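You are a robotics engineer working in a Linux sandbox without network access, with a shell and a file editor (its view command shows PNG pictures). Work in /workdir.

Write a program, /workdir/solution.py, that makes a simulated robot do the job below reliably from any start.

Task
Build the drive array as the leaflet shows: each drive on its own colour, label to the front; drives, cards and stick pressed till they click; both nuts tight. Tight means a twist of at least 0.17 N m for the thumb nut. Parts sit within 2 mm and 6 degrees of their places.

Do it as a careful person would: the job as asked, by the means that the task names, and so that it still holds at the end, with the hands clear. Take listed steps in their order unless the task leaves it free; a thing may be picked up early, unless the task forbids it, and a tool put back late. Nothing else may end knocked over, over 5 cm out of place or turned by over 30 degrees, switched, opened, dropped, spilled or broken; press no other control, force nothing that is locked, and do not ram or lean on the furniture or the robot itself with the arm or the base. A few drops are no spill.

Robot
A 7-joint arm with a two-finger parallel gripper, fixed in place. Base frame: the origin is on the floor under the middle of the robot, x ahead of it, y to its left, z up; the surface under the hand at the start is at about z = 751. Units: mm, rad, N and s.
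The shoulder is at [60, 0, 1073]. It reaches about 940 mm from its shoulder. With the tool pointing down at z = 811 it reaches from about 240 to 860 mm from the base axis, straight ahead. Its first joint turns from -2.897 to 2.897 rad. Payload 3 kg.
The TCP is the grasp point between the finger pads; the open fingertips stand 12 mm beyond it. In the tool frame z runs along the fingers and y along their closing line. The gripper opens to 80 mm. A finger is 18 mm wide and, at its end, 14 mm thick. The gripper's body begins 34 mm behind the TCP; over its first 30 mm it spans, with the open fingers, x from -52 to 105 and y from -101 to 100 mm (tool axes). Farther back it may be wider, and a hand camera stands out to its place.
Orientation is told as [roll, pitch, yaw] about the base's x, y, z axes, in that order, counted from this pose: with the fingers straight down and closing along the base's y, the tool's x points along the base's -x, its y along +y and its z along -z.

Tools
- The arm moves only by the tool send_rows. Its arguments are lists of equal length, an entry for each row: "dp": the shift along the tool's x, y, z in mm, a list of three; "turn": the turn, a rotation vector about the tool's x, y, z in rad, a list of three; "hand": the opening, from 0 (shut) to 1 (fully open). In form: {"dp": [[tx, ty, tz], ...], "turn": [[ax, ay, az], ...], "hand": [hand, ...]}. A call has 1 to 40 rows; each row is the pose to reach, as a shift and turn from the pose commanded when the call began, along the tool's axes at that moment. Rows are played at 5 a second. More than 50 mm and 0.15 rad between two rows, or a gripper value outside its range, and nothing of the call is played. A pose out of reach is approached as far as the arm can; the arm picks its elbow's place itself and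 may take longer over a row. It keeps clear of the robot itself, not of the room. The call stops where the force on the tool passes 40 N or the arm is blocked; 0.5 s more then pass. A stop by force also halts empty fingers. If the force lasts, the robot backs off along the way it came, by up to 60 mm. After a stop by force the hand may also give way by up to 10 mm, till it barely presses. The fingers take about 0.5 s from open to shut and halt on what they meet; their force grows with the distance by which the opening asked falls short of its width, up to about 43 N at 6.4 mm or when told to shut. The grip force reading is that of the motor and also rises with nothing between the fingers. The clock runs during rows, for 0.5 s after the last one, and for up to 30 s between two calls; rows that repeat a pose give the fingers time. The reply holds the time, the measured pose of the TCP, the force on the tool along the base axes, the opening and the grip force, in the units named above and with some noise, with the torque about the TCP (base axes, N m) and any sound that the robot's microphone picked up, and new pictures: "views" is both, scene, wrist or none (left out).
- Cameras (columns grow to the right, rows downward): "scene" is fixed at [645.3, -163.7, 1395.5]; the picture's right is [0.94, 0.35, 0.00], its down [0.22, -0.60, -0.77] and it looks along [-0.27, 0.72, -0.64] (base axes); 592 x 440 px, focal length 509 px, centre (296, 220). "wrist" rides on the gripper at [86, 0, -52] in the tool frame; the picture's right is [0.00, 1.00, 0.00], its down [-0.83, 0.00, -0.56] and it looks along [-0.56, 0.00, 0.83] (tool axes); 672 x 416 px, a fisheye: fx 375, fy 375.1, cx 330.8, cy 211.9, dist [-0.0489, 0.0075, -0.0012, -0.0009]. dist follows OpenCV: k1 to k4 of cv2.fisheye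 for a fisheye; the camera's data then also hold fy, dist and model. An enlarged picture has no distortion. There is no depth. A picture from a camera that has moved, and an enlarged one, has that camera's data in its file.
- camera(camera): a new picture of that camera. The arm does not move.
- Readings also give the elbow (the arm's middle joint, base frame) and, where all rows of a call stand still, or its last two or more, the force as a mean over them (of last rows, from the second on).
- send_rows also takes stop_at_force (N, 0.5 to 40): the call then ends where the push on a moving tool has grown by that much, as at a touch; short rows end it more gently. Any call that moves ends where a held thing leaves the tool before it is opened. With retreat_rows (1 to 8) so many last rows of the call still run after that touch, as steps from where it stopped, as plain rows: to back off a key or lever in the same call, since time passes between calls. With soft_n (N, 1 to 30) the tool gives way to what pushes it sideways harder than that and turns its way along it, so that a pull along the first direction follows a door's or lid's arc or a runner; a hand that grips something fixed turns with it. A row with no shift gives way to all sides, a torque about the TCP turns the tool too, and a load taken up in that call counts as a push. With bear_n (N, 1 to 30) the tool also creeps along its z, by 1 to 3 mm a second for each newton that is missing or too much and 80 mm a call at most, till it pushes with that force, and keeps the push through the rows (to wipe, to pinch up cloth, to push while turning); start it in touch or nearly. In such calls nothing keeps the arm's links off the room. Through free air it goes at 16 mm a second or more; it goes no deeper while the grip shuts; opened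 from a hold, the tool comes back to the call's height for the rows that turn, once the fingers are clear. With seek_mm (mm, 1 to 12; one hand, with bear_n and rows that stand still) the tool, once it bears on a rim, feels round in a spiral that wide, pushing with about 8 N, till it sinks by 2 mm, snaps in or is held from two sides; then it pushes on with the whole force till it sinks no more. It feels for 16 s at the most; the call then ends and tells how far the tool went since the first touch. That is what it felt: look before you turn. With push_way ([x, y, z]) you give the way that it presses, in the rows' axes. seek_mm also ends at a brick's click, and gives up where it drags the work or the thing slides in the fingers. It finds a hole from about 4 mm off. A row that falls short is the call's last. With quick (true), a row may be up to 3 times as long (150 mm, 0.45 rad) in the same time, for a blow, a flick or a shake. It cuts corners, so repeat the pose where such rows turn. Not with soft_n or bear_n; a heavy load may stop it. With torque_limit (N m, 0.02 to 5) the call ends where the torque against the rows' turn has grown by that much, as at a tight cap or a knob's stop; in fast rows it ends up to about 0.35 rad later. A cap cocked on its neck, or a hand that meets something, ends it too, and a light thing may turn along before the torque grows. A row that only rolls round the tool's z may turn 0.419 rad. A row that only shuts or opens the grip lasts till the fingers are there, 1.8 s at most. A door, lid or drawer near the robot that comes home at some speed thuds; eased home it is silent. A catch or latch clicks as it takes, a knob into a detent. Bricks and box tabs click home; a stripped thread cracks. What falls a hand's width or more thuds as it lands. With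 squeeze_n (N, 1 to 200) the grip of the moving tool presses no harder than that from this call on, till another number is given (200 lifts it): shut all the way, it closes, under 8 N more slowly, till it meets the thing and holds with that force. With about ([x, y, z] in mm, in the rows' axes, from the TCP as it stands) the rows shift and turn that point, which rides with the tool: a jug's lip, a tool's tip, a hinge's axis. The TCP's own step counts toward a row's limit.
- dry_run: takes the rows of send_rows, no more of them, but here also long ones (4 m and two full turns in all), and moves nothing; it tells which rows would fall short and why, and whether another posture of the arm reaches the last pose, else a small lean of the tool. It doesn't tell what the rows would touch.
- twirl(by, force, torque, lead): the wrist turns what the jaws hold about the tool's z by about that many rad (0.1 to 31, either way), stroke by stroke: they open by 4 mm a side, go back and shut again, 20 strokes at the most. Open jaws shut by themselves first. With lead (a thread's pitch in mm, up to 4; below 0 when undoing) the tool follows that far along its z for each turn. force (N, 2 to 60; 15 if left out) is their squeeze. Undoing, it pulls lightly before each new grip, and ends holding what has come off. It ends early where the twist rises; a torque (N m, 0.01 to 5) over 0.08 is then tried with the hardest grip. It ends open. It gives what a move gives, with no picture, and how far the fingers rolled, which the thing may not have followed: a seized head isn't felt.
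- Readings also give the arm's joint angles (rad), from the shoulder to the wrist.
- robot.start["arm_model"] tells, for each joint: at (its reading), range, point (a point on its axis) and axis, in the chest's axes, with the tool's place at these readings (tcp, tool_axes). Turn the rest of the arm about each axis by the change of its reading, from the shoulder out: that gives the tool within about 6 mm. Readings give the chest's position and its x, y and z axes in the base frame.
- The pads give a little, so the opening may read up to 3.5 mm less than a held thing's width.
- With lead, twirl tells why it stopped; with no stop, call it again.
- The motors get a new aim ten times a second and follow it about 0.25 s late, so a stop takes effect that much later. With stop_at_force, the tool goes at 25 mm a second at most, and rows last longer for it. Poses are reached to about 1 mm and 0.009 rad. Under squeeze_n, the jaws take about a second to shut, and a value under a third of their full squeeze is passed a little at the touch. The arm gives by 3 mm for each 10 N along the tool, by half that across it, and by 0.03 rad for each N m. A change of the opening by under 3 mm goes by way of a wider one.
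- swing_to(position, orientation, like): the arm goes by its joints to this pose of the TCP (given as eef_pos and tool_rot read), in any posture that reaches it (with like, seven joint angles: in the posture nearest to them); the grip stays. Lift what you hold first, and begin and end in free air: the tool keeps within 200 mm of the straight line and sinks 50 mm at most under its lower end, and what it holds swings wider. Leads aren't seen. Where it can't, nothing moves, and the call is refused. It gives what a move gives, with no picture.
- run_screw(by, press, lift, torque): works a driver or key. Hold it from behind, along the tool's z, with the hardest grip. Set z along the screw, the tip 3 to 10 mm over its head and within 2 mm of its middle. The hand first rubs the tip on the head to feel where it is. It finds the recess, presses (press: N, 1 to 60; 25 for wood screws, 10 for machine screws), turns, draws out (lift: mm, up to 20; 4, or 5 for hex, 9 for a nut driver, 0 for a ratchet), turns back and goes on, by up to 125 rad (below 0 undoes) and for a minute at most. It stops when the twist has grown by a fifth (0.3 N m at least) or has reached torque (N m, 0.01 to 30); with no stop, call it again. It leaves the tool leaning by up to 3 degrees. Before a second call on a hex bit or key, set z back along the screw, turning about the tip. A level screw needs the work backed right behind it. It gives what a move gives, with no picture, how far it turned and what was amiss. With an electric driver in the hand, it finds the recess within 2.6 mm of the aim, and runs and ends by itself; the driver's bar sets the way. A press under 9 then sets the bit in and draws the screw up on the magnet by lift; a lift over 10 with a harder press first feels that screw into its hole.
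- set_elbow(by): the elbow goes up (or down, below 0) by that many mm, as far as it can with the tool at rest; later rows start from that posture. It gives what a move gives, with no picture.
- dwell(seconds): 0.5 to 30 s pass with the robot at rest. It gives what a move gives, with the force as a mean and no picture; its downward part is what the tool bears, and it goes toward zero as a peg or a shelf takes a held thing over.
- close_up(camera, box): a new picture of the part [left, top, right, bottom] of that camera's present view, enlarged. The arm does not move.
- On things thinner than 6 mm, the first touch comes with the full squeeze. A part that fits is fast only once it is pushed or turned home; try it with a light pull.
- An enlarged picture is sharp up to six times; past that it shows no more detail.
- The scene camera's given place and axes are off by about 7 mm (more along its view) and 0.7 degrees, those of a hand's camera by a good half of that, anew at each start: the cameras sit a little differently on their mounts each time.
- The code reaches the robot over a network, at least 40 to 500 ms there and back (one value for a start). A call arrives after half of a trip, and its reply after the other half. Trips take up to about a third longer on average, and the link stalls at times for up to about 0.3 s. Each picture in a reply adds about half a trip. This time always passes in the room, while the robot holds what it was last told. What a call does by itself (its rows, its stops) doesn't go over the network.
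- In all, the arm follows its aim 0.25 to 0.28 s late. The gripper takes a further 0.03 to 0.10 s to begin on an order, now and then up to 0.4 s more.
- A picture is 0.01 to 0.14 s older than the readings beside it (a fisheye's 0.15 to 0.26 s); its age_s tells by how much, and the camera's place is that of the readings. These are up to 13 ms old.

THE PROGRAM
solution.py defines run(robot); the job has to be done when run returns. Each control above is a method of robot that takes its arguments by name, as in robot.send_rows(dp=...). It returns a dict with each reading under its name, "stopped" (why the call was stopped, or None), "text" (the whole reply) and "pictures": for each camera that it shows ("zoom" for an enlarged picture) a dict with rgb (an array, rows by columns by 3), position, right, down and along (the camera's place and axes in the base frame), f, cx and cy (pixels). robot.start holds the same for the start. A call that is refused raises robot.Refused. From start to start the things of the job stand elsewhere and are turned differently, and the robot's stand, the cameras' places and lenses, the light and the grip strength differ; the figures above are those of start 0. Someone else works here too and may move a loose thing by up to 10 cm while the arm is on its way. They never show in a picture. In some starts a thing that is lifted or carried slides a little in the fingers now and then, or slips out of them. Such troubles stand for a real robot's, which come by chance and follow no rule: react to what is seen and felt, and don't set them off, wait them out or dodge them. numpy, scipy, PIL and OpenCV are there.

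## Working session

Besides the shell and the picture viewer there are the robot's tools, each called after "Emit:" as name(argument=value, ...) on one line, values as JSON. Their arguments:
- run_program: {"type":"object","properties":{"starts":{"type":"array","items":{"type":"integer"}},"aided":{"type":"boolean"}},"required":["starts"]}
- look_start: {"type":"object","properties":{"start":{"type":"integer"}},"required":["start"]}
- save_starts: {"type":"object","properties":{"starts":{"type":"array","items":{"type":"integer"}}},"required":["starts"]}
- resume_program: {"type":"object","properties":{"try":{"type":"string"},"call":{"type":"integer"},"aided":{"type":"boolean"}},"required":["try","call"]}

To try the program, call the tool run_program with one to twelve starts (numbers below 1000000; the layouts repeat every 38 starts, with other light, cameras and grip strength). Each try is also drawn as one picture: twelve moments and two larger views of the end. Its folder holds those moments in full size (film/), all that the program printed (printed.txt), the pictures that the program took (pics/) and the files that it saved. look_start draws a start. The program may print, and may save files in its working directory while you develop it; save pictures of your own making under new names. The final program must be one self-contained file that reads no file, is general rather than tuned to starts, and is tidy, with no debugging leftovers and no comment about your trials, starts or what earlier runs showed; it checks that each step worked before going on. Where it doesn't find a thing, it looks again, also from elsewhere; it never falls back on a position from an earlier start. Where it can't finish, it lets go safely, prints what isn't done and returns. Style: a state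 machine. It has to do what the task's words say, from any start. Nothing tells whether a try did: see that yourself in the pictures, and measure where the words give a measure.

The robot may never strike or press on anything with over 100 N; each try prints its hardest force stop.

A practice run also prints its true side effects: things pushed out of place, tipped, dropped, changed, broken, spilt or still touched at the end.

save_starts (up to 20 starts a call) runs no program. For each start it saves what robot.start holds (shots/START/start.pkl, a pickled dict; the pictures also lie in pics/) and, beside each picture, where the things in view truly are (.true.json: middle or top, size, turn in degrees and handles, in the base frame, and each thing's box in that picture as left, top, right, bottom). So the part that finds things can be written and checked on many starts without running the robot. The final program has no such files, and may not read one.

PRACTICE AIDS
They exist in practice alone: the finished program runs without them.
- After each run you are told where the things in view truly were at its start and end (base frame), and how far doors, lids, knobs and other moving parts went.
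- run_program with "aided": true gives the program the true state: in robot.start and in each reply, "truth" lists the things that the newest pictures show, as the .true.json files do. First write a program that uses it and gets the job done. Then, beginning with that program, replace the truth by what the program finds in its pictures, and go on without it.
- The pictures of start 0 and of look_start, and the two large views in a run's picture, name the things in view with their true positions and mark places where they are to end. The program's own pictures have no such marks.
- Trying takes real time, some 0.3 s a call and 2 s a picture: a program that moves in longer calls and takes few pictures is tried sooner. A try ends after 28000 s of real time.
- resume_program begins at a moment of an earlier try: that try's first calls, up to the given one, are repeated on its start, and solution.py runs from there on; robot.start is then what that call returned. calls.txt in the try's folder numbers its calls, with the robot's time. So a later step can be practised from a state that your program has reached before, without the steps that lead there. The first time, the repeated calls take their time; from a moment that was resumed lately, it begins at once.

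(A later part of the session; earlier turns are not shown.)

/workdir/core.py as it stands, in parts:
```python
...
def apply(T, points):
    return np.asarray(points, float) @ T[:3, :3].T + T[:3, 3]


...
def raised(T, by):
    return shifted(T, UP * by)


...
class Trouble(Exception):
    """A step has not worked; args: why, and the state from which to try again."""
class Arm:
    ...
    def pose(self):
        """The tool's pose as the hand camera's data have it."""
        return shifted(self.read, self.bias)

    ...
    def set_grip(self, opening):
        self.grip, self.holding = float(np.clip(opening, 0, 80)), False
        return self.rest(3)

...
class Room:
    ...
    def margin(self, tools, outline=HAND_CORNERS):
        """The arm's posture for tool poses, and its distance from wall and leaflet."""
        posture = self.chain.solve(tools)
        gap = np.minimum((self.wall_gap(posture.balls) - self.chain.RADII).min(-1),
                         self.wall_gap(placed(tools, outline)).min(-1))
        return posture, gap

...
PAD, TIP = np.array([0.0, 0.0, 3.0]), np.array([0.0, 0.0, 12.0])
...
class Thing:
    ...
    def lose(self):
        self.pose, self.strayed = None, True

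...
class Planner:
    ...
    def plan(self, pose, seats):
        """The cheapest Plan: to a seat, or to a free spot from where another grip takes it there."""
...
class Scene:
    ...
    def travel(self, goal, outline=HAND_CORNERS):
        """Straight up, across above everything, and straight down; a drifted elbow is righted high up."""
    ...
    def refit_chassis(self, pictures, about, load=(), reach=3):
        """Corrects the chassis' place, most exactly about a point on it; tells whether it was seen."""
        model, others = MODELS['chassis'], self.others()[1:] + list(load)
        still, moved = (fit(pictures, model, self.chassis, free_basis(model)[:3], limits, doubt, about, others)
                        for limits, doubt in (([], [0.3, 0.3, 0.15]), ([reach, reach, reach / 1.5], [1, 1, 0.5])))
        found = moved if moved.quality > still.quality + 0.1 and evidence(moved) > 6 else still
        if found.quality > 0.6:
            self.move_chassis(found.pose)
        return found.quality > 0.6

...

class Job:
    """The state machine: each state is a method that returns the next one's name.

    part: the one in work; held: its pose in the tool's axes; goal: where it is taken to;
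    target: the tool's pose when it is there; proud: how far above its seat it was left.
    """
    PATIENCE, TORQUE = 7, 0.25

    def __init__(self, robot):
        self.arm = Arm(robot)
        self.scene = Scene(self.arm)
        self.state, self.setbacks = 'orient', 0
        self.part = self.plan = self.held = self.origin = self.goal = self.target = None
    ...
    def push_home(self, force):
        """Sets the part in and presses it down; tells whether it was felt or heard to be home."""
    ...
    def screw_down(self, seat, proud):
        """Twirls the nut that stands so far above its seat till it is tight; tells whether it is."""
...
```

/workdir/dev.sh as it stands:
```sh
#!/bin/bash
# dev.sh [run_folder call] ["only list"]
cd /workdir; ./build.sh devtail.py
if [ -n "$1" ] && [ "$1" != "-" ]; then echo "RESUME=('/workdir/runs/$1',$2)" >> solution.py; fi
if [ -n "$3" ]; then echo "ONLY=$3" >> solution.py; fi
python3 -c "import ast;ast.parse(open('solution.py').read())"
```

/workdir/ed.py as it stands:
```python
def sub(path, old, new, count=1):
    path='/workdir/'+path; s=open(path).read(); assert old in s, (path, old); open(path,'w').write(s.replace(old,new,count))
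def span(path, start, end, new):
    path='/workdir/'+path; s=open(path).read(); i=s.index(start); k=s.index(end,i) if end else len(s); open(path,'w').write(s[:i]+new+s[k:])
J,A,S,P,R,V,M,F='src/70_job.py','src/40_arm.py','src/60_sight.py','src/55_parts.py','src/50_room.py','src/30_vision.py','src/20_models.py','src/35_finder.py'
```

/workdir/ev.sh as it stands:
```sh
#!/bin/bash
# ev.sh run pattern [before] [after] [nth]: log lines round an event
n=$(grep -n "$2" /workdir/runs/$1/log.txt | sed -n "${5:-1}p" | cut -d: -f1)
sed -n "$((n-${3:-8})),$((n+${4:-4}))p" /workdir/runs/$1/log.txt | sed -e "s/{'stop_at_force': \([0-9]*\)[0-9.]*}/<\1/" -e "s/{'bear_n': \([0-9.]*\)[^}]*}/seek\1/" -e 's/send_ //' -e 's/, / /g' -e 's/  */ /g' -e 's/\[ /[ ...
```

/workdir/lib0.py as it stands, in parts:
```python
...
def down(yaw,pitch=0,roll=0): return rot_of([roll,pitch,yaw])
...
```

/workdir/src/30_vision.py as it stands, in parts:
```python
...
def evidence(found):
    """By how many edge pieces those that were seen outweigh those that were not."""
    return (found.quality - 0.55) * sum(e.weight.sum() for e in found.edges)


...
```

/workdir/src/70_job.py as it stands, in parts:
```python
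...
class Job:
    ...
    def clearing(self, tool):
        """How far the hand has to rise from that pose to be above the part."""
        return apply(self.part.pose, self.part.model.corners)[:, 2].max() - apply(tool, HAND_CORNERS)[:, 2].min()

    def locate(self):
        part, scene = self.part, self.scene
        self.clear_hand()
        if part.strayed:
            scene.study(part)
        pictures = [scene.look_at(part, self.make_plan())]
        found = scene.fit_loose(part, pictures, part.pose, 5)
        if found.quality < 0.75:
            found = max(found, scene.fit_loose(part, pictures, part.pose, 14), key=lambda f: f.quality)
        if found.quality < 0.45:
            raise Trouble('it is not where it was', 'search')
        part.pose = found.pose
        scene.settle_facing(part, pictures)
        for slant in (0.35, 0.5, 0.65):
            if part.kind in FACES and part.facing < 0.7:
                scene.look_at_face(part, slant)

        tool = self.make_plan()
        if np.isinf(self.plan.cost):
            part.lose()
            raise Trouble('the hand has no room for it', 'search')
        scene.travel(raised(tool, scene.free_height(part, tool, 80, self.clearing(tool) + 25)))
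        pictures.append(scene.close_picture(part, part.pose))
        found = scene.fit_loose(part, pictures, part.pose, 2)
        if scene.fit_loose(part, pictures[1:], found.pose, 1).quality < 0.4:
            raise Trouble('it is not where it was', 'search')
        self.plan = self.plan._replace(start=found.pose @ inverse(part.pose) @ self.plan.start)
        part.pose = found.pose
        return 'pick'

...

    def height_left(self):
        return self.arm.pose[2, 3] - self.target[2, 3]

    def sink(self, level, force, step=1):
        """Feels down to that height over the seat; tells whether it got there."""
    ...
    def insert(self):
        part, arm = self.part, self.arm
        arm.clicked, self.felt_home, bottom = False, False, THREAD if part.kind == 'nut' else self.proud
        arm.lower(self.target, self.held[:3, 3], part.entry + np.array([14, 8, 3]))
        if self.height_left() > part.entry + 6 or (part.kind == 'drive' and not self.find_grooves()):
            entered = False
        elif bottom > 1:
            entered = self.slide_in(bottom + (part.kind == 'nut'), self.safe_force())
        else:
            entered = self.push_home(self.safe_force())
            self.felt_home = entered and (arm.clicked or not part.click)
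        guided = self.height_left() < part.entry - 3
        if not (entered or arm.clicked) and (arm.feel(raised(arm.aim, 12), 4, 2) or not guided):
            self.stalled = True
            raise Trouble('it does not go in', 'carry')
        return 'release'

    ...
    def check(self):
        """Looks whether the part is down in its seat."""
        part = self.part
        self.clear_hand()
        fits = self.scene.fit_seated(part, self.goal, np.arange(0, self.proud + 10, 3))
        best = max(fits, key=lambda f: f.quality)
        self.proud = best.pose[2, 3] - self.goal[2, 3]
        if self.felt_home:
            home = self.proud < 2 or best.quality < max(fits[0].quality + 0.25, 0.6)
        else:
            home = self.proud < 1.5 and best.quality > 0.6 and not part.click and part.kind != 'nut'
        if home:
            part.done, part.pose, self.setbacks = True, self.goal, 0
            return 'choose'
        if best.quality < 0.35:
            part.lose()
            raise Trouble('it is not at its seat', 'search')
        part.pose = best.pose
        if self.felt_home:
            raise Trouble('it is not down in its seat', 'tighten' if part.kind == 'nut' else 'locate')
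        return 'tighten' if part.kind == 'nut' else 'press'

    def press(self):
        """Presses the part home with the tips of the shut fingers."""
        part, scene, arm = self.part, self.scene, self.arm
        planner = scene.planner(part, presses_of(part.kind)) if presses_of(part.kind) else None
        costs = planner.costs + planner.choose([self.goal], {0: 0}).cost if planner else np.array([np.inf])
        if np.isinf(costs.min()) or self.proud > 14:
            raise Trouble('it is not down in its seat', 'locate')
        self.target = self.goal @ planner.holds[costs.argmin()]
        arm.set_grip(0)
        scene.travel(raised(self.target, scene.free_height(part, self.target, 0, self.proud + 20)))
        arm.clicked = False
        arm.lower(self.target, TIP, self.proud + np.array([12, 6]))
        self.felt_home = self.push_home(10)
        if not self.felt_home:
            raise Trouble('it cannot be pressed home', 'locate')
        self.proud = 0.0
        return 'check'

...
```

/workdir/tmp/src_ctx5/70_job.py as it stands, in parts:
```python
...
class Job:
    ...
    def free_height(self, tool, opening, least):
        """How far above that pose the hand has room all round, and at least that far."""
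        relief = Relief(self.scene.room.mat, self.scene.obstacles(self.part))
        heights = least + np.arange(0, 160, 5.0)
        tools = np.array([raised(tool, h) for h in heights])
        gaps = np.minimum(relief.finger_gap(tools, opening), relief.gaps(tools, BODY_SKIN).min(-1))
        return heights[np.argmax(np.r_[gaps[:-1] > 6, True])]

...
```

```bash
cd /workdir && grep -h "refined\|held comb" runs/032_start*/log.txt | sed 's/  */ /g; s/fit [0-9]* //' | cut -c1-90; n=$(grep -c "insert" runs/032_start24/log.txt); tail -32 runs/032_start24/log.txt > runs/032_start24/t.txt; sed -e "s/{'stop_at_force': \([0-9]*\)[0-9.]*}/<\1/; s/{'bear_n': \([0-9.]*\)[^}]*}/seek\1/; s/send_ //; s/, / /g; s/  */ /g; s/Q \[[^]]*\] //; s/the tool went since the first touch/went/" runs/032_start24/t.txt | cut -c1-130; ./ev.sh 032_start2 "on its way" 7 3 1 | cut -c1-140;  ./ev.sh 032_start2 "on its way" 5 22 2 | cut -c1-120
```

```text
 refined by [0. 0.1 0.1] [ 1. -4.1 3.3 -8.1 -12.3 -13.3]
 held comb q0.85 [84, 40] d [ 0. -0.4 -0.1] r[-0.4 0.1 0.1] nom q0.85 [ 0. -0.4 -0.1] SURE
 refined by [-0.4 -0.1 -0.1] [ 2.1 -3.4 3.5 -8.9 -11. -13.1]
 held comb q0.90 [80, 209] d [0.1 0.3 0. ] r[0.1 0.1 0.1] nom q0.90 [0.1 0.3 0. ] SURE s0.
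 held comb q0.99 [80, 42] d [0. 0.1 0.3] r[ 0.1 -0.1 -0.1] nom q0.99 [0. 0.1 0.3] SURE s0.
 refined by [-0.1 -0. -0. ] [ 2.2 -3.4 3.5 -8.9 -10.9 -13.1]
 held comb q0.91 [80, 123] d [0.3 0.2 0.1] r[ 0.1 -0.2 -0.1] nom q0.91 [0.3 0.2 0.1] SURE 
 held comb q0.71 [62, 57] d [0.2 2.7 1.2] r[ 0.2 0.1 -0. ] nom q0.71 [0.2 2.7 1.2] SURE s0
 held comb q0.56 [64, 76] d [-0.3 0. 1.8] r[-0.2 0. 0. ] nom q0.56 [-0.3 0. 1.8] s0.15
 held comb q0.92 [18, 106] d [-0.1 1. 0.7] r[ 0.5 -0.1 -0.1] nom q0.92 [-0.1 1. 0.7] SURE 
 refined by [-0. 0.3 0.3] [ -4. -0.8 5.5 -5.9 11.2 -13. ]
 held comb q0.78 [20, 129] d [-0.2 0.4 0.4] r[ 0.4 0. -0. ] nom q0.78 [-0.2 0.4 0.4] SURE 
 held comb q0.85 [79, 43] d [-0.1 -0.4 1.1] r[-0. -0.1 -0.1] nom q0.85 [-0.1 -0.4 1.1] SUR
 refined by [0.3 0.2 0.3] [ -4.8 -0.7 4.3 -5.5 10.1 -12.9]
 held comb q0.96 [79, 195] d [-0.2 0.2 0.2] r[ 0.1 0. -0.1] nom q0.96 [-0.2 0.2 0.2] SURE 
 held comb q0.91 [59, 16] d [0.1 0.4 0.4] r[0.1 0. 0.1] nom q0.91 [0.1 0.4 0.4] SURE s0.29
 refined by [1.3 1.1 0.6] [-2.5 -4.6 5. 2.1 -5.6 -4.5]
 held comb q0.95 [58, 94] d [-0.3 0.1 1. ] r[ 0. 0.4 -0. ] nom q0.95 [-0.3 0.1 1. ] SURE s
 held comb q0.94 [100, 13] d [-0. 0. -0.] r[0. 0.1 0.1] nom q0.94 [-0. 0. -0.] SURE s0.17
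 refined by [ 0.1 -0.1 -0. ] [-2.8 -4.1 5. 1.7 -5.8 -4.5]
 held comb q0.96 [100, 152] d [-0.1 -0.1 0. ] r[0. 0.1 0.1] nom q0.96 [-0.1 -0.1 0. ] SURE
 #184 8 t425 F [-0.06 -0.17 -0.06] o 34.0 
 #189 3 t433 F [-0.03 0.1 0.2] o 19.9 
#189 pic50 lift (409s)
 HELD #190 lift guide comb [ 2.5 -0.5 -0. 0. -0.4]
 fit 28 held comb q0.94 [100 13] d [-0. 0. -0.] r[0. 0.1 0.1] nom q0.94 [-0. 0. -0.] SURE s0.17
#193 pic52 carry (416s)
#195 pic52 examine (425s)
 refined by [ 0.1 -0.1 -0. ] [-2.8 -4.1 5. 1.7 -5.8 -4.5]
 fit 29 held comb q0.96 [100 152] d [-0.1 -0.1 0. ] r[0. 0.1 0.1] nom q0.96 [-0.1 -0.1 0. ] SURE s0.07
#198 pic54 align (432s)
 fit 30 chassis q0.89 [234] d [0.6 0.5 0. ] r[-0. -0. -0.1] s0.05
 fit 31 chassis q0.93 [235] d [0.7 0.4 0. ] r[-0. -0. -0.9] s0.05
#202 pic55 insert (439s)
 #203 2 <5 t461 F [0.3 0.4 -0.7] o 19.9 rel [ 0.6 0.7 148.9] r[-0.1 -0.2 -0.1] 
 #204 2 <5 t462 F [-0.2 -0.1 -0.8] o 19.9 rel [ -0.9 1.2 142.1] r[-0.1 -0.1 -0.1] 
 #205 2 <5 t464 F [-0.1 -1.2 0.1] o 19.9 rel [ -0.3 -0.6 137.2] r[-0.2 -0.2 -0.1] 
 #206 20 <3 t466 F [0.7 -0.6 -1.2] o 19.9 rel [ 0.5 0.3 133.4] r[-0.1 -0.2 -0. ] STOP
 #207 3 seek3 t480 F [0.69 -0.43 -0.24] o 19.9 rel [ 0.1 0.5 74.3] r[-1. 0.1 0.9] went: [1.2 0.3 -47.9]
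 #208 3 t481 F [0.56 -0.17 -0.87] o 19.9 rel [ 0.1 0.5 74.2] r[-1. 0.1 0.9] 
 #209 7 <5 t483 F [0.4 -0.6 -0.6] o 19.9 rel [ 0.5 0.5 54.4] r[-1. 0.1 0.9] 
 #210 3 t485 F [0.37 -0.15 -1.0] o 19.9 rel [ 0.4 0.5 54.6] r[-1. 0.1 0.9] 
 #211 7 <5 t487 F [1.3 0.4 -0.4] o 19.9 rel [ 0.4 0.3 34.9] r[-1. 0.1 0.9] 
 #212 3 t488 F [0.06 0.07 -0.95] o 19.9 rel [ 0.5 0.4 34.8] r[-1. 0.1 0.9] 
 #213 7 <5 t491 F [0.7 -1.5 -0.2] o 19.9 rel [-0.3 0.3 15.1] r[-0.9 0.2 0.9] 
 #214 3 t492 F [0.3 -0.21 -0.79] o 19.9 rel [-0.2 0.2 14.9] r[-1. 0.1 0.9] 
 #215 2 <5 t493 F [0.3 -1.0 -1.3] o 19.9 rel [-0. 0.4 10.2] r[-1. 0.1 0.9] 
 #216 10 <5 t496 F [0.3 -0.2 0.3] o 19.9 rel [0.7 0.3 4.6] r[-1. 0.1 0.8] STOP
 #217 3 seek5.4 t505 F [-0.2 -0.74 4.22] o 19.9 rel [ 0. -0.1 2.7] r[-1.7 0.5 -2.2] went: [-0.9 -1.6 -2.2] | stopped in row 3: it 
 #218 9 <5 t507 F [-0.6 0.9 1.3] o 19.9 rel [ 0.1 -0.1 2.7] r[-1.7 0.5 -2.1] STOP
#218 pic55 release (481s)
#220 pic55 check (485s)
 fit 32 seated comb q0.99 [90 185] d [-0.2 0. 2.3] r[-1.2 0.5 -1.3] 89 98 46 34 s0.11
#260 release (559s)
#262 check (561s)
 fit 37 seated sleeve q0.95 [53 53] d [-0. -0. 0.2] r[0.2 0. -0.] 94 78 69 69 s0.17
#266 choose (564s)
#266 locate second sleeve (564s)
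 fit 38 loose sleeve q0.94 [87] d [-1. 1.8 0.2] r[1. 2.6 1.] s0.13
 #272 7 <5 F [0.6 -3.2 0.1] o 79.2 STOP
TROUBLE second sleeve: the arm was stopped on its way (stopped in row 1: the force on the tool changed by as much as was asked
#272 recover (574s)
#273 search (574s)
#294 choose (590s)
#294 locate second sleeve (590s)
 fit 39 loose sleeve q0.81 [86] d [-1.2 -0.7 -0.2] r[-0.1 0.2 0.5] s0.37
 #300 7 <5 F [0.8 1.0 -0.8] o 79.9 STOP
TROUBLE second sleeve: the arm was stopped on its way (stopped in row 3: the force on the tool changed by as much as was
#300 recover (599s)
#301 search (600s)
#322 choose (616s)
#322 locate second sleeve (616s)
 fit 40 loose sleeve q0.81 [86] d [-0.1 -0.1 -0.] r[-0.1 0.1 0.2] s0.37
 fit 41 loose sleeve q0.67 [86 87] d [-0. -0. 0.2] r[0.1 -0.2 0.] s0.18
 fit 42 loose sleeve q0.83 [87] d [1.5 1. 0.3] r[0.2 0.2 -0.3] s0.59
 plan 4.8 w15 lean45 pad [0. 8.5 33.] [29. 23.] True z74 
#329 pick (627s)
```

```bash
cd /workdir && cat > tmp/e5.py <<'E'
from ed import *
sub(S,"found = moved if moved.quality > still.quality + 0.1 and evidence(moved) > 6 else still","found = moved if evidence(moved) > max(evidence(still) + 4, 6) else still")
sub(J,'''        scene.travel(raised(tool, scene.free_height(part, tool, 80, self.clearing(tool) + 25)))''','''        if scene.room.margin(tool)[1] < 10:
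            self.arm.set_grip(self.plan.openings[0])
        scene.travel(raised(tool, scene.free_height(part, tool, self.arm.grip, self.clearing(tool) + 25)))''')
sub(J,'''    def height_left(self):
        return self.arm.pose[2, 3] - self.target[2, 3]''','''    def height_left(self):
        """How far the foot of the held part, or else the fingertips, have still to go down."""
        point = TIP if self.held is None else self.held[:3, 3]
        return apply(self.arm.pose - self.target, point)[2]''')
span(J,'''        if self.felt_home:
            home =''','''    def press(self):''','''        if self.felt_home == 'set' and self.proud > 1.5 and best.quality > 0.75:
            self.felt_home = None
        if self.felt_home:
            home = self.proud < 2 or best.quality < max(fits[0].quality + 0.25, 0.6)
        else:
            home = self.proud < 1.5 and best.quality > 0.6 and not part.click and part.kind != 'nut'
        if home:
            part.done, part.pose, self.setbacks = True, self.goal, 0
            return 'choose'
        if best.quality < 0.35:
            part.lose()
            raise Trouble('it is not at its seat', 'search')
        part.pose = best.pose
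        if self.felt_home:
            raise Trouble('it is not down in its seat', 'tighten' if part.kind == 'nut' else 'locate')
        return 'tighten' if part.kind == 'nut' else 'press'

''')
sub(J,"self.felt_home = entered and (arm.clicked or not part.click)","self.felt_home = entered and ('clicked' if arm.clicked else not part.click and 'set')")
E
python3 tmp/e5.py; grep -n "felt_home" src/70_job.py
```

```text
17:        self.proud, self.tare, self.felt_home, self.stalled = 0.0, 0.0, False, False
82:        self.goal, self.proud, self.felt_home = self.scene.chassis @ part.seat, part.entry, False
325:        arm.clicked, self.felt_home, bottom = False, False, THREAD if part.kind == 'nut' else self.proud
333:            self.felt_home = entered and ('clicked' if arm.clicked else not part.click and 'set')
352:        if self.felt_home == 'set' and self.proud > 1.5 and best.quality > 0.75:
353:            self.felt_home = None
354:        if self.felt_home:
365:        if self.felt_home:
381:        self.felt_home = self.push_home(10)
382:        if not self.felt_home:
407:        self.felt_home = self.screw_down(self.goal, self.proud)
408:        if not self.felt_home:
```

```bash
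cd /workdir && cat > tmp/e6.py <<'E'
from ed import *
sub(J,"self.proud, self.tare, self.felt_home, self.stalled = 0.0, 0.0, False, False","self.proud, self.tare, self.sits, self.stalled = 0.0, 0.0, LOOSELY, False")
sub(J,"self.goal, self.proud, self.felt_home = self.scene.chassis @ part.seat, part.entry, False","self.goal, self.proud, self.sits = self.scene.chassis @ part.seat, part.entry, LOOSELY")
sub(J,"arm.clicked, self.felt_home, bottom = False, False,","arm.clicked, self.sits, bottom = False, LOOSELY,")
sub(J,"self.felt_home = entered and ('clicked' if arm.clicked else not part.click and 'set')","self.sits = FIRMLY if entered and arm.clicked else DOWN if entered and not part.click else LOOSELY")
span(J,"        if self.felt_home == 'set'","        if home:",'''        if self.sits == FIRMLY:
            home = self.proud < 2 or best.quality < max(fits[0].quality + 0.25, 0.6)
        elif self.sits == DOWN:
            home = self.proud < 1.5 or best.quality < 0.6
        else:
            home = self.proud < 1.5 and best.quality > 0.6 and not part.click and part.kind != 'nut'
''')
sub(J,'''        if self.felt_home:
            raise Trouble('it is not down''','''        if self.sits == FIRMLY:
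            raise Trouble('it is not down''')
sub(J,'''        self.felt_home = self.push_home(10)
        if not self.felt_home:
            raise Trouble('it cannot be pressed home', 'locate')
        self.proud = 0.0''','''        if not self.push_home(10):
            raise Trouble('it cannot be pressed home', 'locate')
        self.proud, self.sits = 0.0, FIRMLY''')
sub(J,'''        self.felt_home = self.screw_down(self.goal, self.proud)
        if not self.felt_home:''','''        self.sits = FIRMLY if self.screw_down(self.goal, self.proud) else LOOSELY
        if self.sits == LOOSELY:''')
sub(J,'''class Job:''','''# How a part was felt to sit: not yet home; down at its seat; clicked, pressed or screwed home.
LOOSELY, DOWN, FIRMLY = range(3)


class Job:''')
sub(J,'''target: the tool's pose when it is there; proud: how far above its seat it was left.''','''target: the tool's pose when it is there; proud: how far above its seat it was left; sits: how it was felt to.''')
E
python3 tmp/e6.py; ./dev.sh; python3 lint.py core.py | head -4
```

```text
undefined set()
unused ['run']
unknown attrs {'mean'}
unread attrs set()
```

Emit:
run_program(starts=[38,39,41,42,43,44,46,49,50,52], aided=true)

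```text
start 38: the program ran to its end; ended at 2366 s after 957 calls; force stops 0; side effects: none; picture: runs/033_start38/film.png
truly, at the start (base frame, mm): array chassis middle [462.0, 450.0, 826.0], turned 50.0 degrees; guide comb middle [57.0, 611.0, 782.0], turned -148.0 degrees; long sleeve middle [323.0, 765.0, 780.0], turned -59.0 degrees; guide comb middle [412.0, 690.0, 782.0], turned 44.0 degrees; long sleeve middle [253.0, 652.0, 780.0], turned 103.0 degrees; top plate middle [201.0, 512.0, 762.0], turned -53.0 degrees; black fan middle [405.0, 227.0, 782.0], turned -41.0 degrees; white dust filter middle [679.0, 310.0, 788.0], turned -45.0 degrees; purple cache battery middle [502.0, 266.0, 773.0], turned 16.0 degrees; red array drive middle [353.0, 607.0, 813.0], turned -61.0 degrees; yellow array drive middle [301.0, 578.0, 813.0], turned -61.0 degrees; green array drive middle [380.0, 621.0, 813.0], turned -61.0 degrees; blue array drive middle [327.0, 593.0, 813.0], turned -61.0 degrees; thumb nut middle [480.0, 194.0, 762.0], turned -153.0 degrees; thumb nut middle [305.0, 375.0, 762.0], turned 141.0 degrees; red controller card middle [597.0, 357.0, 790.0], turned -45.0 degrees
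truly, at the end (base frame, mm): array chassis middle [460.0, 449.0, 826.0], turned 49.0 degrees; guide comb middle [488.0, 480.0, 796.0], turned 50.0 degrees; guide comb middle [433.0, 417.0, 796.0], turned -131.0 degrees; long sleeve middle [432.0, 416.0, 854.0], turned 72.0 degrees; top plate middle [460.0, 449.0, 893.0], turned 49.0 degrees; black fan middle [500.0, 518.0, 796.0], turned 49.0 degrees; white dust filter middle [521.0, 542.0, 796.0], turned 49.0 degrees; purple cache battery middle [419.0, 343.0, 787.0], turned 50.0 degrees; red array drive middle [488.0, 426.0, 827.0], turned 49.0 degrees; yellow array drive middle [469.0, 441.0, 827.0], turned 49.0 degrees; green array drive middle [451.0, 457.0, 827.0], turned 49.0 degrees; blue array drive middle [433.0, 472.0, 827.0], turned 49.0 degrees; thumb nut middle [488.0, 482.0, 897.0], turned -93.0 degrees; thumb nut middle [432.0, 416.0, 897.0], turned 17.0 degrees; red controller card middle [411.0, 391.0, 798.0], turned 49.0 degrees; teal memory module middle [372.0, 382.0, 781.0], turned -131.0 degrees
second comb: the hand has no room for it
The drive array is built.
done 17 real 2411s

start 39: the program ran to its end; ended at 1844 s after 817 calls; force stops 0; side effects: none; picture: runs/033_start39/film.png
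truly, at the start (base frame, mm): array chassis middle [405.0, 404.0, 826.0], turned -139.0 degrees; guide comb middle [350.0, 598.0, 782.0], turned -45.0 degrees; guide comb middle [112.0, 682.0, 782.0], turned 46.0 degrees; long sleeve middle [163.0, 754.0, 780.0], turned 56.0 degrees; top plate middle [60.0, 603.0, 762.0], turned 39.0 degrees; black fan middle [347.0, 204.0, 782.0], turned -110.0 degrees; white dust filter middle [584.0, 240.0, 788.0], turned -16.0 degrees; purple cache battery middle [290.0, 279.0, 773.0], turned 71.0 degrees; red array drive middle [243.0, 510.0, 813.0], turned -16.0 degrees; yellow array drive middle [226.0, 453.0, 813.0], turned -16.0 degrees; green array drive middle [251.0, 539.0, 813.0], turned -16.0 degrees; blue array drive middle [235.0, 482.0, 813.0], turned -16.0 degrees; thumb nut middle [410.0, 108.0, 762.0], turned -93.0 degrees; thumb nut middle [482.0, 82.0, 762.0], turned 13.0 degrees; red controller card middle [489.0, 241.0, 790.0], turned -16.0 degrees; teal memory module middle [541.0, 252.0, 773.0], turned -16.0 degrees
truly, at the end (base frame, mm): array chassis middle [405.0, 403.0, 826.0], turned -139.0 degrees; guide comb middle [437.0, 430.0, 796.0], turned 41.0 degrees; long sleeve middle [373.0, 375.0, 854.0], turned 20.0 degrees; guide comb middle [374.0, 376.0, 796.0], turned -139.0 degrees; top plate middle [406.0, 403.0, 893.0], turned 41.0 degrees; black fan middle [355.0, 340.0, 796.0], turned 41.0 degrees; white dust filter middle [331.0, 320.0, 796.0], turned -139.0 degrees; purple cache battery middle [462.0, 502.0, 787.0], turned -139.0 degrees; yellow array drive middle [397.0, 412.0, 827.0], turned -140.0 degrees; green array drive middle [413.0, 394.0, 827.0], turned -139.0 degrees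; blue array drive middle [429.0, 376.0, 827.0], turned -139.0 degrees; thumb nut middle [373.0, 375.0, 897.0], turned 142.0 degrees; thumb nut middle [438.0, 431.0, 897.0], turned 70.0 degrees; red controller card middle [464.0, 453.0, 799.0], turned -139.0 degrees; teal memory module middle [503.0, 456.0, 781.0], turned 40.0 degrees; orange boot stick middle [302.0, 377.0, 790.0], turned 40.0 degrees
The drive array is built.
done 17 real 2160s

start 41: the program ran to its end; ended at 2919 s after 1285 calls; force stops 0; side effects: none; picture: runs/033_start41/film.png
truly, at the start (base frame, mm): array chassis middle [362.0, 533.0, 826.0], turned -44.0 degrees; guide comb middle [404.0, 690.0, 782.0], turned -168.0 degrees; long sleeve middle [24.0, 629.0, 780.0], turned -14.0 degrees; guide comb middle [109.0, 770.0, 782.0], turned 133.0 degrees; long sleeve middle [126.0, 507.0, 780.0], turned 5.0 degrees; top plate middle [154.0, 606.0, 762.0], turned -41.0 degrees; black fan middle [233.0, 426.0, 782.0], turned 49.0 degrees; white dust filter middle [615.0, 377.0, 788.0], turned -44.0 degrees; purple cache battery middle [419.0, 241.0, 773.0], turned 167.0 degrees; red array drive middle [245.0, 772.0, 813.0], turned -36.0 degrees; yellow array drive middle [210.0, 723.0, 813.0], turned -36.0 degrees; green array drive middle [263.0, 796.0, 813.0], turned -36.0 degrees; blue array drive middle [228.0, 747.0, 813.0], turned -36.0 degrees; thumb nut middle [69.0, 823.0, 762.0], turned -104.0 degrees; thumb nut middle [493.0, 571.0, 762.0], turned 48.0 degrees; red controller card middle [532.0, 422.0, 790.0], turned -44.0 degrees
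truly, at the end (base frame, mm): array chassis middle [362.0, 532.0, 826.0], turned -44.0 degrees; guide comb middle [332.0, 561.0, 796.0], turned 136.0 degrees; long sleeve middle [393.0, 502.0, 854.0], turned -21.0 degrees; guide comb middle [392.0, 504.0, 796.0], turned -44.0 degrees; long sleeve middle [331.0, 563.0, 854.0], turned -172.0 degrees; top plate middle [122.0, 546.0, 762.0], turned 180.0 degrees; black fan middle [428.0, 487.0, 796.0], turned -44.0 degrees; white dust filter middle [452.0, 465.0, 796.0], turned -44.0 degrees; purple cache battery middle [258.0, 580.0, 787.0], turned -44.0 degrees; red array drive middle [337.0, 507.0, 827.0], turned -44.0 degrees; yellow array drive middle [353.0, 524.0, 827.0], turned -44.0 degrees; green array drive middle [370.0, 541.0, 827.0], turned -44.0 degrees; blue array drive middle [387.0, 558.0, 827.0], turned -44.0 degrees; thumb nut middle [69.0, 823.0, 762.0], turned -104.0 degrees; thumb nut middle [122.0, 545.0, 784.0], turned -60.0 degrees; red controller card middle [307.0, 587.0, 799.0], turned -44.0 degrees
purple battery: it has left the fingers
purple battery: it has left the fingers
fan: it has left the fingers
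fan: it was not found
fan: it was not found
fan: it was not found
fan: it was not found
Not done: fan, first comb, second comb, first sleeve, second sleeve, green drive, blue drive, yellow drive, red drive, top plate, first thumb nut, second thumb nut
top plate: it has left the fingers
top plate: it does not go in
top plate: it does not go in
top plate: it does not go in
top plate: it does not go in
Not done: top plate, first thumb nut, second thumb nut
first thumb nut: it has left the fingers
first thumb nut: it is not where it was
first thumb nut: it is not where it was
first thumb nut: it is not where it was
first thumb nut: it is not where it was
Not done: first thumb nut, second thumb nut
done 13 real 2677s

start 42: the program ran to its end; ended at 3827 s after 1346 calls; force stops 0; side effects: none; picture: runs/033_start42/film.png
truly, at the start (base frame, mm): array chassis middle [403.0, 454.0, 826.0], turned -47.0 degrees; guide comb middle [111.0, 704.0, 782.0], turned 125.0 degrees; long sleeve middle [300.0, 361.0, 780.0], turned 114.0 degrees; guide comb middle [196.0, 778.0, 782.0], turned -154.0 degrees; long sleeve middle [274.0, 710.0, 780.0], turned 85.0 degrees; top plate middle [128.0, 546.0, 762.0], turned 21.0 degrees; black fan middle [491.0, 128.0, 782.0], turned -172.0 degrees; white dust filter middle [600.0, 233.0, 788.0], turned -61.0 degrees; purple cache battery middle [353.0, 302.0, 773.0], turned -112.0 degrees; red array drive middle [303.0, 629.0, 813.0], turned -45.0 degrees; yellow array drive middle [261.0, 587.0, 813.0], turned -45.0 degrees; green array drive middle [324.0, 650.0, 813.0], turned -45.0 degrees; blue array drive middle [282.0, 608.0, 813.0], turned -45.0 degrees; thumb nut middle [388.0, 205.0,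 762.0], turned -58.0 degrees; thumb nut middle [535.0, 496.0, 762.0], turned -103.0 degrees; red controller card middle [534.0, 301.0, 790.0], turned -61.0 degrees
truly, at the end (base frame, mm): array chassis middle [401.0, 454.0, 826.0], turned -48.0 degrees; guide comb middle [373.0, 485.0, 796.0], turned 132.0 degrees; guide comb middle [429.0, 424.0, 796.0], turned -48.0 degrees; long sleeve middle [430.0, 422.0, 854.0], turned -144.0 degrees; top plate middle [402.0, 454.0, 893.0], turned 132.0 degrees; black fan middle [464.0, 406.0, 796.0], turned 132.0 degrees; white dust filter middle [570.0, 275.0, 767.0], turned -62.0 degrees; purple cache battery middle [220.0, 544.0, 769.0], turned 6.0 degrees; red array drive middle [374.0, 430.0, 827.0], turned -48.0 degrees; yellow array drive middle [392.0, 446.0, 827.0], turned -47.0 degrees; green array drive middle [410.0, 462.0, 827.0], turned -48.0 degrees; blue array drive middle [428.0, 479.0, 827.0], turned -48.0 degrees; thumb nut middle [430.0, 422.0, 897.0], turned -97.0 degrees; thumb nut middle [372.0, 487.0, 897.0], turned 94.0 degrees; red controller card middle [350.0, 511.0, 799.0], turned -47.0 degrees; teal memory module middle [347.0, 551.0, 781.0], turned 132.0 degrees
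purple battery: it has left the fingers
purple battery: it slid in the fingers
purple battery: it has left the fingers
purple battery: it has left the fingers
purple battery: the hand has no room for it
Not done: purple battery, red controller card, dust filter, orange stick, fan, first comb, second comb, first sleeve, second sleeve, green drive, blue drive, yellow drive, red drive, top plate, first thumb nut, second thumb nut
dust filter: it has left the fingers
dust filter: it is not where it was
dust filter: it is not where it was
dust filter: it is not where it was
dust filter: it is not where it was
dust filter: it is not where it was
dust filter: it is not where it was
dust filter: it is not where it was
dust filter: it is not where it was
Not done: dust filter, fan, first comb, second comb, first sleeve, second sleeve, green drive, blue drive, yellow drive, red drive, top plate, first thumb nut, second thumb nut
first comb: it slid in the fingers
first thumb nut: it has not come tight
first thumb nut: it has not come tight
The drive array is built.
done 15 real 3491s

start 43: the program ran to its end; ended at 2106 s after 913 calls; force stops 0; side effects: none; picture: runs/033_start43/film.png
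truly, at the start (base frame, mm): array chassis middle [542.0, -6.0, 826.0], turned 4.0 degrees; guide comb middle [507.0, 389.0, 782.0], turned -62.0 degrees; long sleeve middle [622.0, 231.0, 780.0], turned -97.0 degrees; guide comb middle [618.0, 373.0, 782.0], turned 154.0 degrees; long sleeve middle [403.0, 105.0, 780.0], turned -97.0 degrees; top plate middle [360.0, 245.0, 762.0], turned 67.0 degrees; black fan middle [363.0, 61.0, 782.0], turned -81.0 degrees; white dust filter middle [591.0, -264.0, 788.0], turned -94.0 degrees; purple cache battery middle [304.0, -24.0, 773.0], turned -148.0 degrees; red array drive middle [529.0, 236.0, 813.0], turned -94.0 degrees; yellow array drive middle [469.0, 240.0, 813.0], turned -94.0 degrees; green array drive middle [559.0, 233.0, 813.0], turned -94.0 degrees; blue array drive middle [499.0, 238.0, 813.0], turned -94.0 degrees; thumb nut middle [345.0, 141.0, 762.0], turned 180.0 degrees; thumb nut middle [426.0, -165.0, 762.0], turned -2.0 degrees; red controller card middle [572.0, -171.0, 790.0], turned -94.0 degrees
truly, at the end (base frame, mm): array chassis middle [540.0, -6.0, 826.0], turned 4.0 degrees; guide comb middle [581.0, -3.0, 796.0], turned 4.0 degrees; long sleeve middle [496.0, -9.0, 854.0], turned 27.0 degrees; guide comb middle [498.0, -9.0, 796.0], turned -176.0 degrees; top plate middle [540.0, -6.0, 893.0], turned 4.0 degrees; black fan middle [617.0, 13.0, 796.0], turned -176.0 degrees; white dust filter middle [649.0, 15.0, 796.0], turned -176.0 degrees; purple cache battery middle [435.0, -51.0, 787.0], turned -176.0 degrees; red array drive middle [542.0, -42.0, 827.0], turned 4.0 degrees; yellow array drive middle [540.0, -18.0, 827.0], turned 4.0 degrees; green array drive middle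 [539.0, 6.0, 827.0], turned 4.0 degrees; blue array drive middle [537.0, 30.0, 827.0], turned 3.0 degrees; thumb nut middle [583.0, -3.0, 897.0], turned -153.0 degrees; thumb nut middle [496.0, -9.0, 897.0], turned -60.0 degrees; red controller card middle [463.0, -10.0, 799.0], turned 3.0 degrees; teal memory module middle [430.0, 11.0, 781.0], turned -177.0 degrees
second thumb nut: it has left the fingers
The drive array is built.
done 17 real 2282s

start 44: the program ran to its end; ended at 1898 s after 890 calls; force stops 0; side effects: none; picture: runs/033_start44/film.png
truly, at the start (base frame, mm): array chassis middle [518.0, 106.0, 826.0], turned -90.0 degrees; guide comb middle [349.0, 392.0, 782.0], turned 103.0 degrees; long sleeve middle [321.0, 471.0, 780.0], turned 77.0 degrees; guide comb middle [469.0, 492.0, 782.0], turned -56.0 degrees; long sleeve middle [453.0, 431.0, 780.0], turned 63.0 degrees; top plate middle [316.0, 223.0, 762.0], turned -135.0 degrees; black fan middle [427.0, -168.0, 782.0], turned -145.0 degrees; white dust filter middle [567.0, -158.0, 788.0], turned -93.0 degrees; purple cache battery middle [407.0, 48.0, 773.0], turned -65.0 degrees; red array drive middle [517.0, 326.0, 813.0], turned -89.0 degrees; yellow array drive middle [457.0, 325.0, 813.0], turned -89.0 degrees; green array drive middle [547.0, 327.0, 813.0], turned -89.0 degrees; blue array drive middle [487.0, 326.0, 813.0], turned -89.0 degrees; thumb nut middle [586.0, 407.0, 762.0], turned 88.0 degrees; thumb nut middle [303.0, -6.0, 762.0], turned 133.0 degrees; red controller card middle [548.0, -66.0, 790.0], turned -93.0 degrees
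truly, at the end (base frame, mm): array chassis middle [518.0, 106.0, 826.0], turned -90.0 degrees; guide comb middle [517.0, 148.0, 796.0], turned 90.0 degrees; long sleeve middle [518.0, 63.0, 854.0], turned 22.0 degrees; guide comb middle [518.0, 65.0, 796.0], turned -90.0 degrees; top plate middle [518.0, 107.0, 893.0], turned -90.0 degrees; black fan middle [532.0, 27.0, 796.0], turned 91.0 degrees; white dust filter middle [533.0, -5.0, 796.0], turned -90.0 degrees; purple cache battery middle [479.0, 214.0, 787.0], turned -90.0 degrees; red array drive middle [482.0, 106.0, 827.0], turned -89.0 degrees; yellow array drive middle [506.0, 106.0, 827.0], turned -90.0 degrees; green array drive middle [530.0, 106.0, 827.0], turned -90.0 degrees; blue array drive middle [554.0, 107.0, 827.0], turned -90.0 degrees; thumb nut middle [508.0, 45.0, 832.0], turned 53.0 degrees; thumb nut middle [517.0, 150.0, 897.0], turned 49.0 degrees; red controller card middle [517.0, 183.0, 798.0], turned -90.0 degrees; orange boot stick middle [470.0, 11.0, 790.0], turned 91.0 degrees
second thumb nut: the chassis is not where it was
second thumb nut: it is not at its seat
second thumb nut: it was not found
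second thumb nut: it was not found
second thumb nut: it was not found
Not done: second thumb nut
The drive array is built.
done 16 real 2163s

start 46: the program ran to its end; ended at 2685 s after 1032 calls; force stops 0; side effects: none; picture: runs/033_start46/film.png
truly, at the start (base frame, mm): array chassis middle [415.0, 499.0, 826.0], turned 129.0 degrees; guide comb middle [-56.0, 561.0, 782.0], turned 145.0 degrees; long sleeve middle [189.0, 325.0, 780.0], turned 174.0 degrees; guide comb middle [233.0, 492.0, 782.0], turned -162.0 degrees; long sleeve middle [243.0, 283.0, 780.0], turned 165.0 degrees; top plate middle [104.0, 432.0, 762.0], turned -56.0 degrees; black fan middle [461.0, 138.0, 782.0], turned 62.0 degrees; white dust filter middle [594.0, 255.0, 788.0], turned -42.0 degrees; purple cache battery middle [361.0, 306.0, 773.0], turned -102.0 degrees; red array drive middle [224.0, 642.0, 813.0], turned -47.0 degrees; yellow array drive middle [180.0, 601.0, 813.0], turned -47.0 degrees; green array drive middle [246.0, 663.0, 813.0], turned -47.0 degrees; blue array drive middle [202.0, 622.0, 813.0], turned -47.0 degrees; thumb nut middle [290.0, 438.0, 762.0], turned -150.0 degrees; thumb nut middle [300.0, 174.0, 762.0], turned -145.0 degrees; red controller card middle [509.0, 296.0, 790.0], turned -42.0 degrees
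truly, at the end (base frame, mm): array chassis middle [414.0, 496.0, 826.0], turned 127.0 degrees; guide comb middle [440.0, 463.0, 796.0], turned -53.0 degrees; long sleeve middle [441.0, 462.0, 854.0], turned 164.0 degrees; guide comb middle [389.0, 529.0, 796.0], turned 127.0 degrees; long sleeve middle [388.0, 531.0, 854.0], turned 61.0 degrees; top plate middle [414.0, 497.0, 893.0], turned 127.0 degrees; black fan middle [356.0, 550.0, 796.0], turned 127.0 degrees; white dust filter middle [336.0, 576.0, 796.0], turned -53.0 degrees; purple cache battery middle [510.0, 434.0, 787.0], turned -53.0 degrees; red array drive middle [443.0, 518.0, 827.0], turned 127.0 degrees; yellow array drive middle [424.0, 504.0, 827.0], turned 128.0 degrees; green array drive middle [405.0, 489.0, 827.0], turned 127.0 degrees; blue array drive middle [386.0, 474.0, 827.0], turned 128.0 degrees; thumb nut middle [441.0, 462.0, 897.0], turned 167.0 degrees; thumb nut middle [388.0, 531.0, 897.0], turned 162.0 degrees; red controller card middle [461.0, 436.0, 798.0], turned 128.0 degrees
dust filter: it has left the fingers
dust filter: the hand has no room for it
first thumb nut: it has not come tight
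The drive array is built.
done 17 real 2656s

start 49: the program ran to its end; ended at 1787 s after 885 calls; force stops 0; side effects: none; picture: runs/033_start49/film.png
truly, at the start (base frame, mm): array chassis middle [623.0, 141.0, 826.0], turned -90.0 degrees; guide comb middle [765.0, 202.0, 782.0], turned 172.0 degrees; long sleeve middle [470.0, 256.0, 780.0], turned 99.0 degrees; guide comb middle [519.0, 574.0, 782.0], turned 116.0 degrees; long sleeve middle [683.0, 557.0, 780.0], turned 74.0 degrees; top plate middle [514.0, 382.0, 762.0], turned -174.0 degrees; black fan middle [463.0, 142.0, 782.0], turned -10.0 degrees; white dust filter middle [716.0, -132.0, 788.0], turned -90.0 degrees; purple cache battery middle [498.0, -116.0, 773.0], turned -128.0 degrees; red array drive middle [733.0, 411.0, 813.0], turned -86.0 degrees; yellow array drive middle [673.0, 406.0, 813.0], turned -86.0 degrees; green array drive middle [763.0, 413.0, 813.0], turned -86.0 degrees; blue array drive middle [703.0, 408.0, 813.0], turned -86.0 degrees; thumb nut middle [585.0, 513.0, 762.0], turned -2.0 degrees; thumb nut middle [538.0, -32.0, 762.0], turned 59.0 degrees; red controller card middle [690.0, -41.0, 790.0], turned -90.0 degrees
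truly, at the end (base frame, mm): array chassis middle [623.0, 141.0, 826.0], turned -90.0 degrees; guide comb middle [623.0, 182.0, 796.0], turned 90.0 degrees; long sleeve middle [623.0, 98.0, 854.0], turned 112.0 degrees; guide comb middle [623.0, 99.0, 796.0], turned -90.0 degrees; top plate middle [623.0, 140.0, 893.0], turned -90.0 degrees; black fan middle [637.0, 62.0, 796.0], turned -90.0 degrees; white dust filter middle [637.0, 30.0, 796.0], turned -89.0 degrees; purple cache battery middle [585.0, 249.0, 787.0], turned 90.0 degrees; red array drive middle [587.0, 141.0, 827.0], turned -90.0 degrees; yellow array drive middle [611.0, 141.0, 827.0], turned -90.0 degrees; green array drive middle [635.0, 141.0, 827.0], turned -90.0 degrees; blue array drive middle [659.0, 141.0, 827.0], turned -90.0 degrees; thumb nut middle [623.0, 98.0, 903.0], turned -46.0 degrees; thumb nut middle [623.0, 184.0, 897.0], turned -95.0 degrees; red controller card middle [623.0, 217.0, 799.0], turned -90.0 degrees; teal memory module middle [647.0, 249.0, 781.0], turned 90.0 degrees
first comb: it does not go in
second thumb nut: the chassis is not where it was
second thumb nut: the chassis is not where it was
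second thumb nut: the chassis is not where it was
second thumb nut: it is not at its seat
second thumb nut: it was not found
Not done: second thumb nut
The drive array is built.
done 16 real 2104s

start 50: the program ran to its end; ended at 2077 s after 826 calls; force stops 0; side effects: none; picture: runs/033_start50/film.png
truly, at the start (base frame, mm): array chassis middle [450.0, 363.0, 826.0], turned -48.0 degrees; guide comb middle [160.0, 626.0, 782.0], turned 9.0 degrees; long sleeve middle [44.0, 606.0, 780.0], turned -10.0 degrees; guide comb middle [308.0, 678.0, 782.0], turned -141.0 degrees; long sleeve middle [175.0, 520.0, 780.0], turned -99.0 degrees; top plate middle [223.0, 368.0, 762.0], turned -130.0 degrees; black fan middle [347.0, 232.0, 782.0], turned -46.0 degrees; white dust filter middle [673.0, 213.0, 788.0], turned -35.0 degrees; purple cache battery middle [453.0, 200.0, 773.0], turned 168.0 degrees; red array drive middle [360.0, 570.0, 813.0], turned -44.0 degrees; yellow array drive middle [319.0, 526.0, 813.0], turned -44.0 degrees; green array drive middle [381.0, 592.0, 813.0], turned -44.0 degrees; blue array drive middle [339.0, 548.0, 813.0], turned -44.0 degrees; thumb nut middle [563.0, 411.0, 762.0], turned -85.0 degrees; thumb nut middle [167.0, 451.0, 762.0], turned -159.0 degrees; red controller card middle [584.0, 245.0, 790.0], turned -35.0 degrees
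truly, at the end (base frame, mm): array chassis middle [450.0, 363.0, 826.0], turned -48.0 degrees; guide comb middle [477.0, 332.0, 796.0], turned -48.0 degrees; long sleeve middle [479.0, 330.0, 854.0], turned -73.0 degrees; guide comb middle [422.0, 394.0, 796.0], turned 132.0 degrees; top plate middle [449.0, 363.0, 893.0], turned -48.0 degrees; black fan middle [513.0, 314.0, 796.0], turned -48.0 degrees; white dust filter middle [535.0, 290.0, 796.0], turned -48.0 degrees; purple cache battery middle [349.0, 417.0, 787.0], turned 132.0 degrees; red array drive middle [423.0, 339.0, 827.0], turned -48.0 degrees; yellow array drive middle [441.0, 355.0, 827.0], turned -48.0 degrees; green array drive middle [458.0, 371.0, 827.0], turned -48.0 degrees; blue array drive middle [476.0, 387.0, 827.0], turned -47.0 degrees; thumb nut middle [420.0, 395.0, 897.0], turned -115.0 degrees; thumb nut middle [479.0, 331.0, 897.0], turned 172.0 degrees; red controller card middle [398.0, 418.0, 799.0], turned -48.0 degrees; teal memory module middle [395.0, 459.0, 781.0], turned -47.0 degrees
second thumb nut: the chassis is not where it was
The drive array is built.
done 17 real 2160s

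start 52: the program ran to its end; ended at 2030 s after 923 calls; force stops 0; side effects: none; picture: runs/033_start52/film.png
truly, at the start (base frame, mm): array chassis middle [600.0, 155.0, 826.0], turned -90.0 degrees; guide comb middle [676.0, 500.0, 782.0], turned -76.0 degrees; long sleeve middle [515.0, 388.0, 780.0], turned 40.0 degrees; guide comb middle [457.0, 459.0, 782.0], turned -137.0 degrees; long sleeve middle [653.0, 635.0, 779.0], turned -67.0 degrees; top plate middle [447.0, 296.0, 762.0], turned -16.0 degrees; black fan middle [475.0, 90.0, 782.0], turned -153.0 degrees; white dust filter middle [655.0, -121.0, 788.0], turned -90.0 degrees; purple cache battery middle [737.0, 14.0, 773.0], turned -109.0 degrees; red array drive middle [642.0, 400.0, 813.0], turned -80.0 degrees; yellow array drive middle [583.0, 390.0, 813.0], turned -80.0 degrees; green array drive middle [671.0, 405.0, 813.0], turned -80.0 degrees; blue array drive middle [612.0, 395.0, 813.0], turned -80.0 degrees; thumb nut middle [719.0, 66.0, 762.0], turned -4.0 degrees; thumb nut middle [486.0, -33.0, 762.0], turned -143.0 degrees; red controller card middle [630.0, -30.0, 790.0], turned -90.0 degrees
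truly, at the end (base frame, mm): array chassis middle [600.0, 155.0, 826.0], turned -90.0 degrees; guide comb middle [600.0, 197.0, 796.0], turned 90.0 degrees; long sleeve middle [600.0, 199.0, 854.0], turned -112.0 degrees; guide comb middle [600.0, 114.0, 796.0], turned -90.0 degrees; long sleeve middle [600.0, 112.0, 854.0], turned -21.0 degrees; top plate middle [412.0, 275.0, 762.0], turned 0.0 degrees; black fan middle [614.0, 76.0, 796.0], turned 90.0 degrees; white dust filter middle [614.0, 44.0, 796.0], turned -90.0 degrees; purple cache battery middle [562.0, 263.0, 787.0], turned 90.0 degrees; red array drive middle [564.0, 155.0, 827.0], turned -90.0 degrees; yellow array drive middle [588.0, 155.0, 827.0], turned -90.0 degrees; green array drive middle [612.0, 155.0, 827.0], turned -90.0 degrees; blue array drive middle [636.0, 155.0, 827.0], turned -90.0 degrees; thumb nut middle [431.0, 371.0, 762.0], turned 135.0 degrees; thumb nut middle [486.0, -33.0, 762.0], turned -143.0 degrees; red controller card middle [601.0, 231.0, 799.0], turned -90.0 degrees
memory card: it has left the fingers
memory card: it was not found
memory card: it was not found
memory card: it was not found
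memory card: it was not found
memory card: it was not found
Not done: memory card, red controller card, dust filter, orange stick, fan, first comb, second comb, first sleeve, second sleeve, green drive, blue drive, yellow drive, red drive, top plate, first thumb nut, second thumb nut
top plate: the chassis is not where it was
top plate: the chassis is not where it was
top plate: the chassis is not where it was
top plate: the chassis is not where it was
top plate: the chassis is not where it was
Not done: top plate, first thumb nut, second thumb nut
first thumb nut: the chassis is not where it was
first thumb nut: the chassis is not where it was
first thumb nut: the chassis is not where it was
first thumb nut: the chassis is not where it was
first thumb nut: the chassis is not where it was
Not done: first thumb nut, second thumb nut
done 13 real 2211s
```

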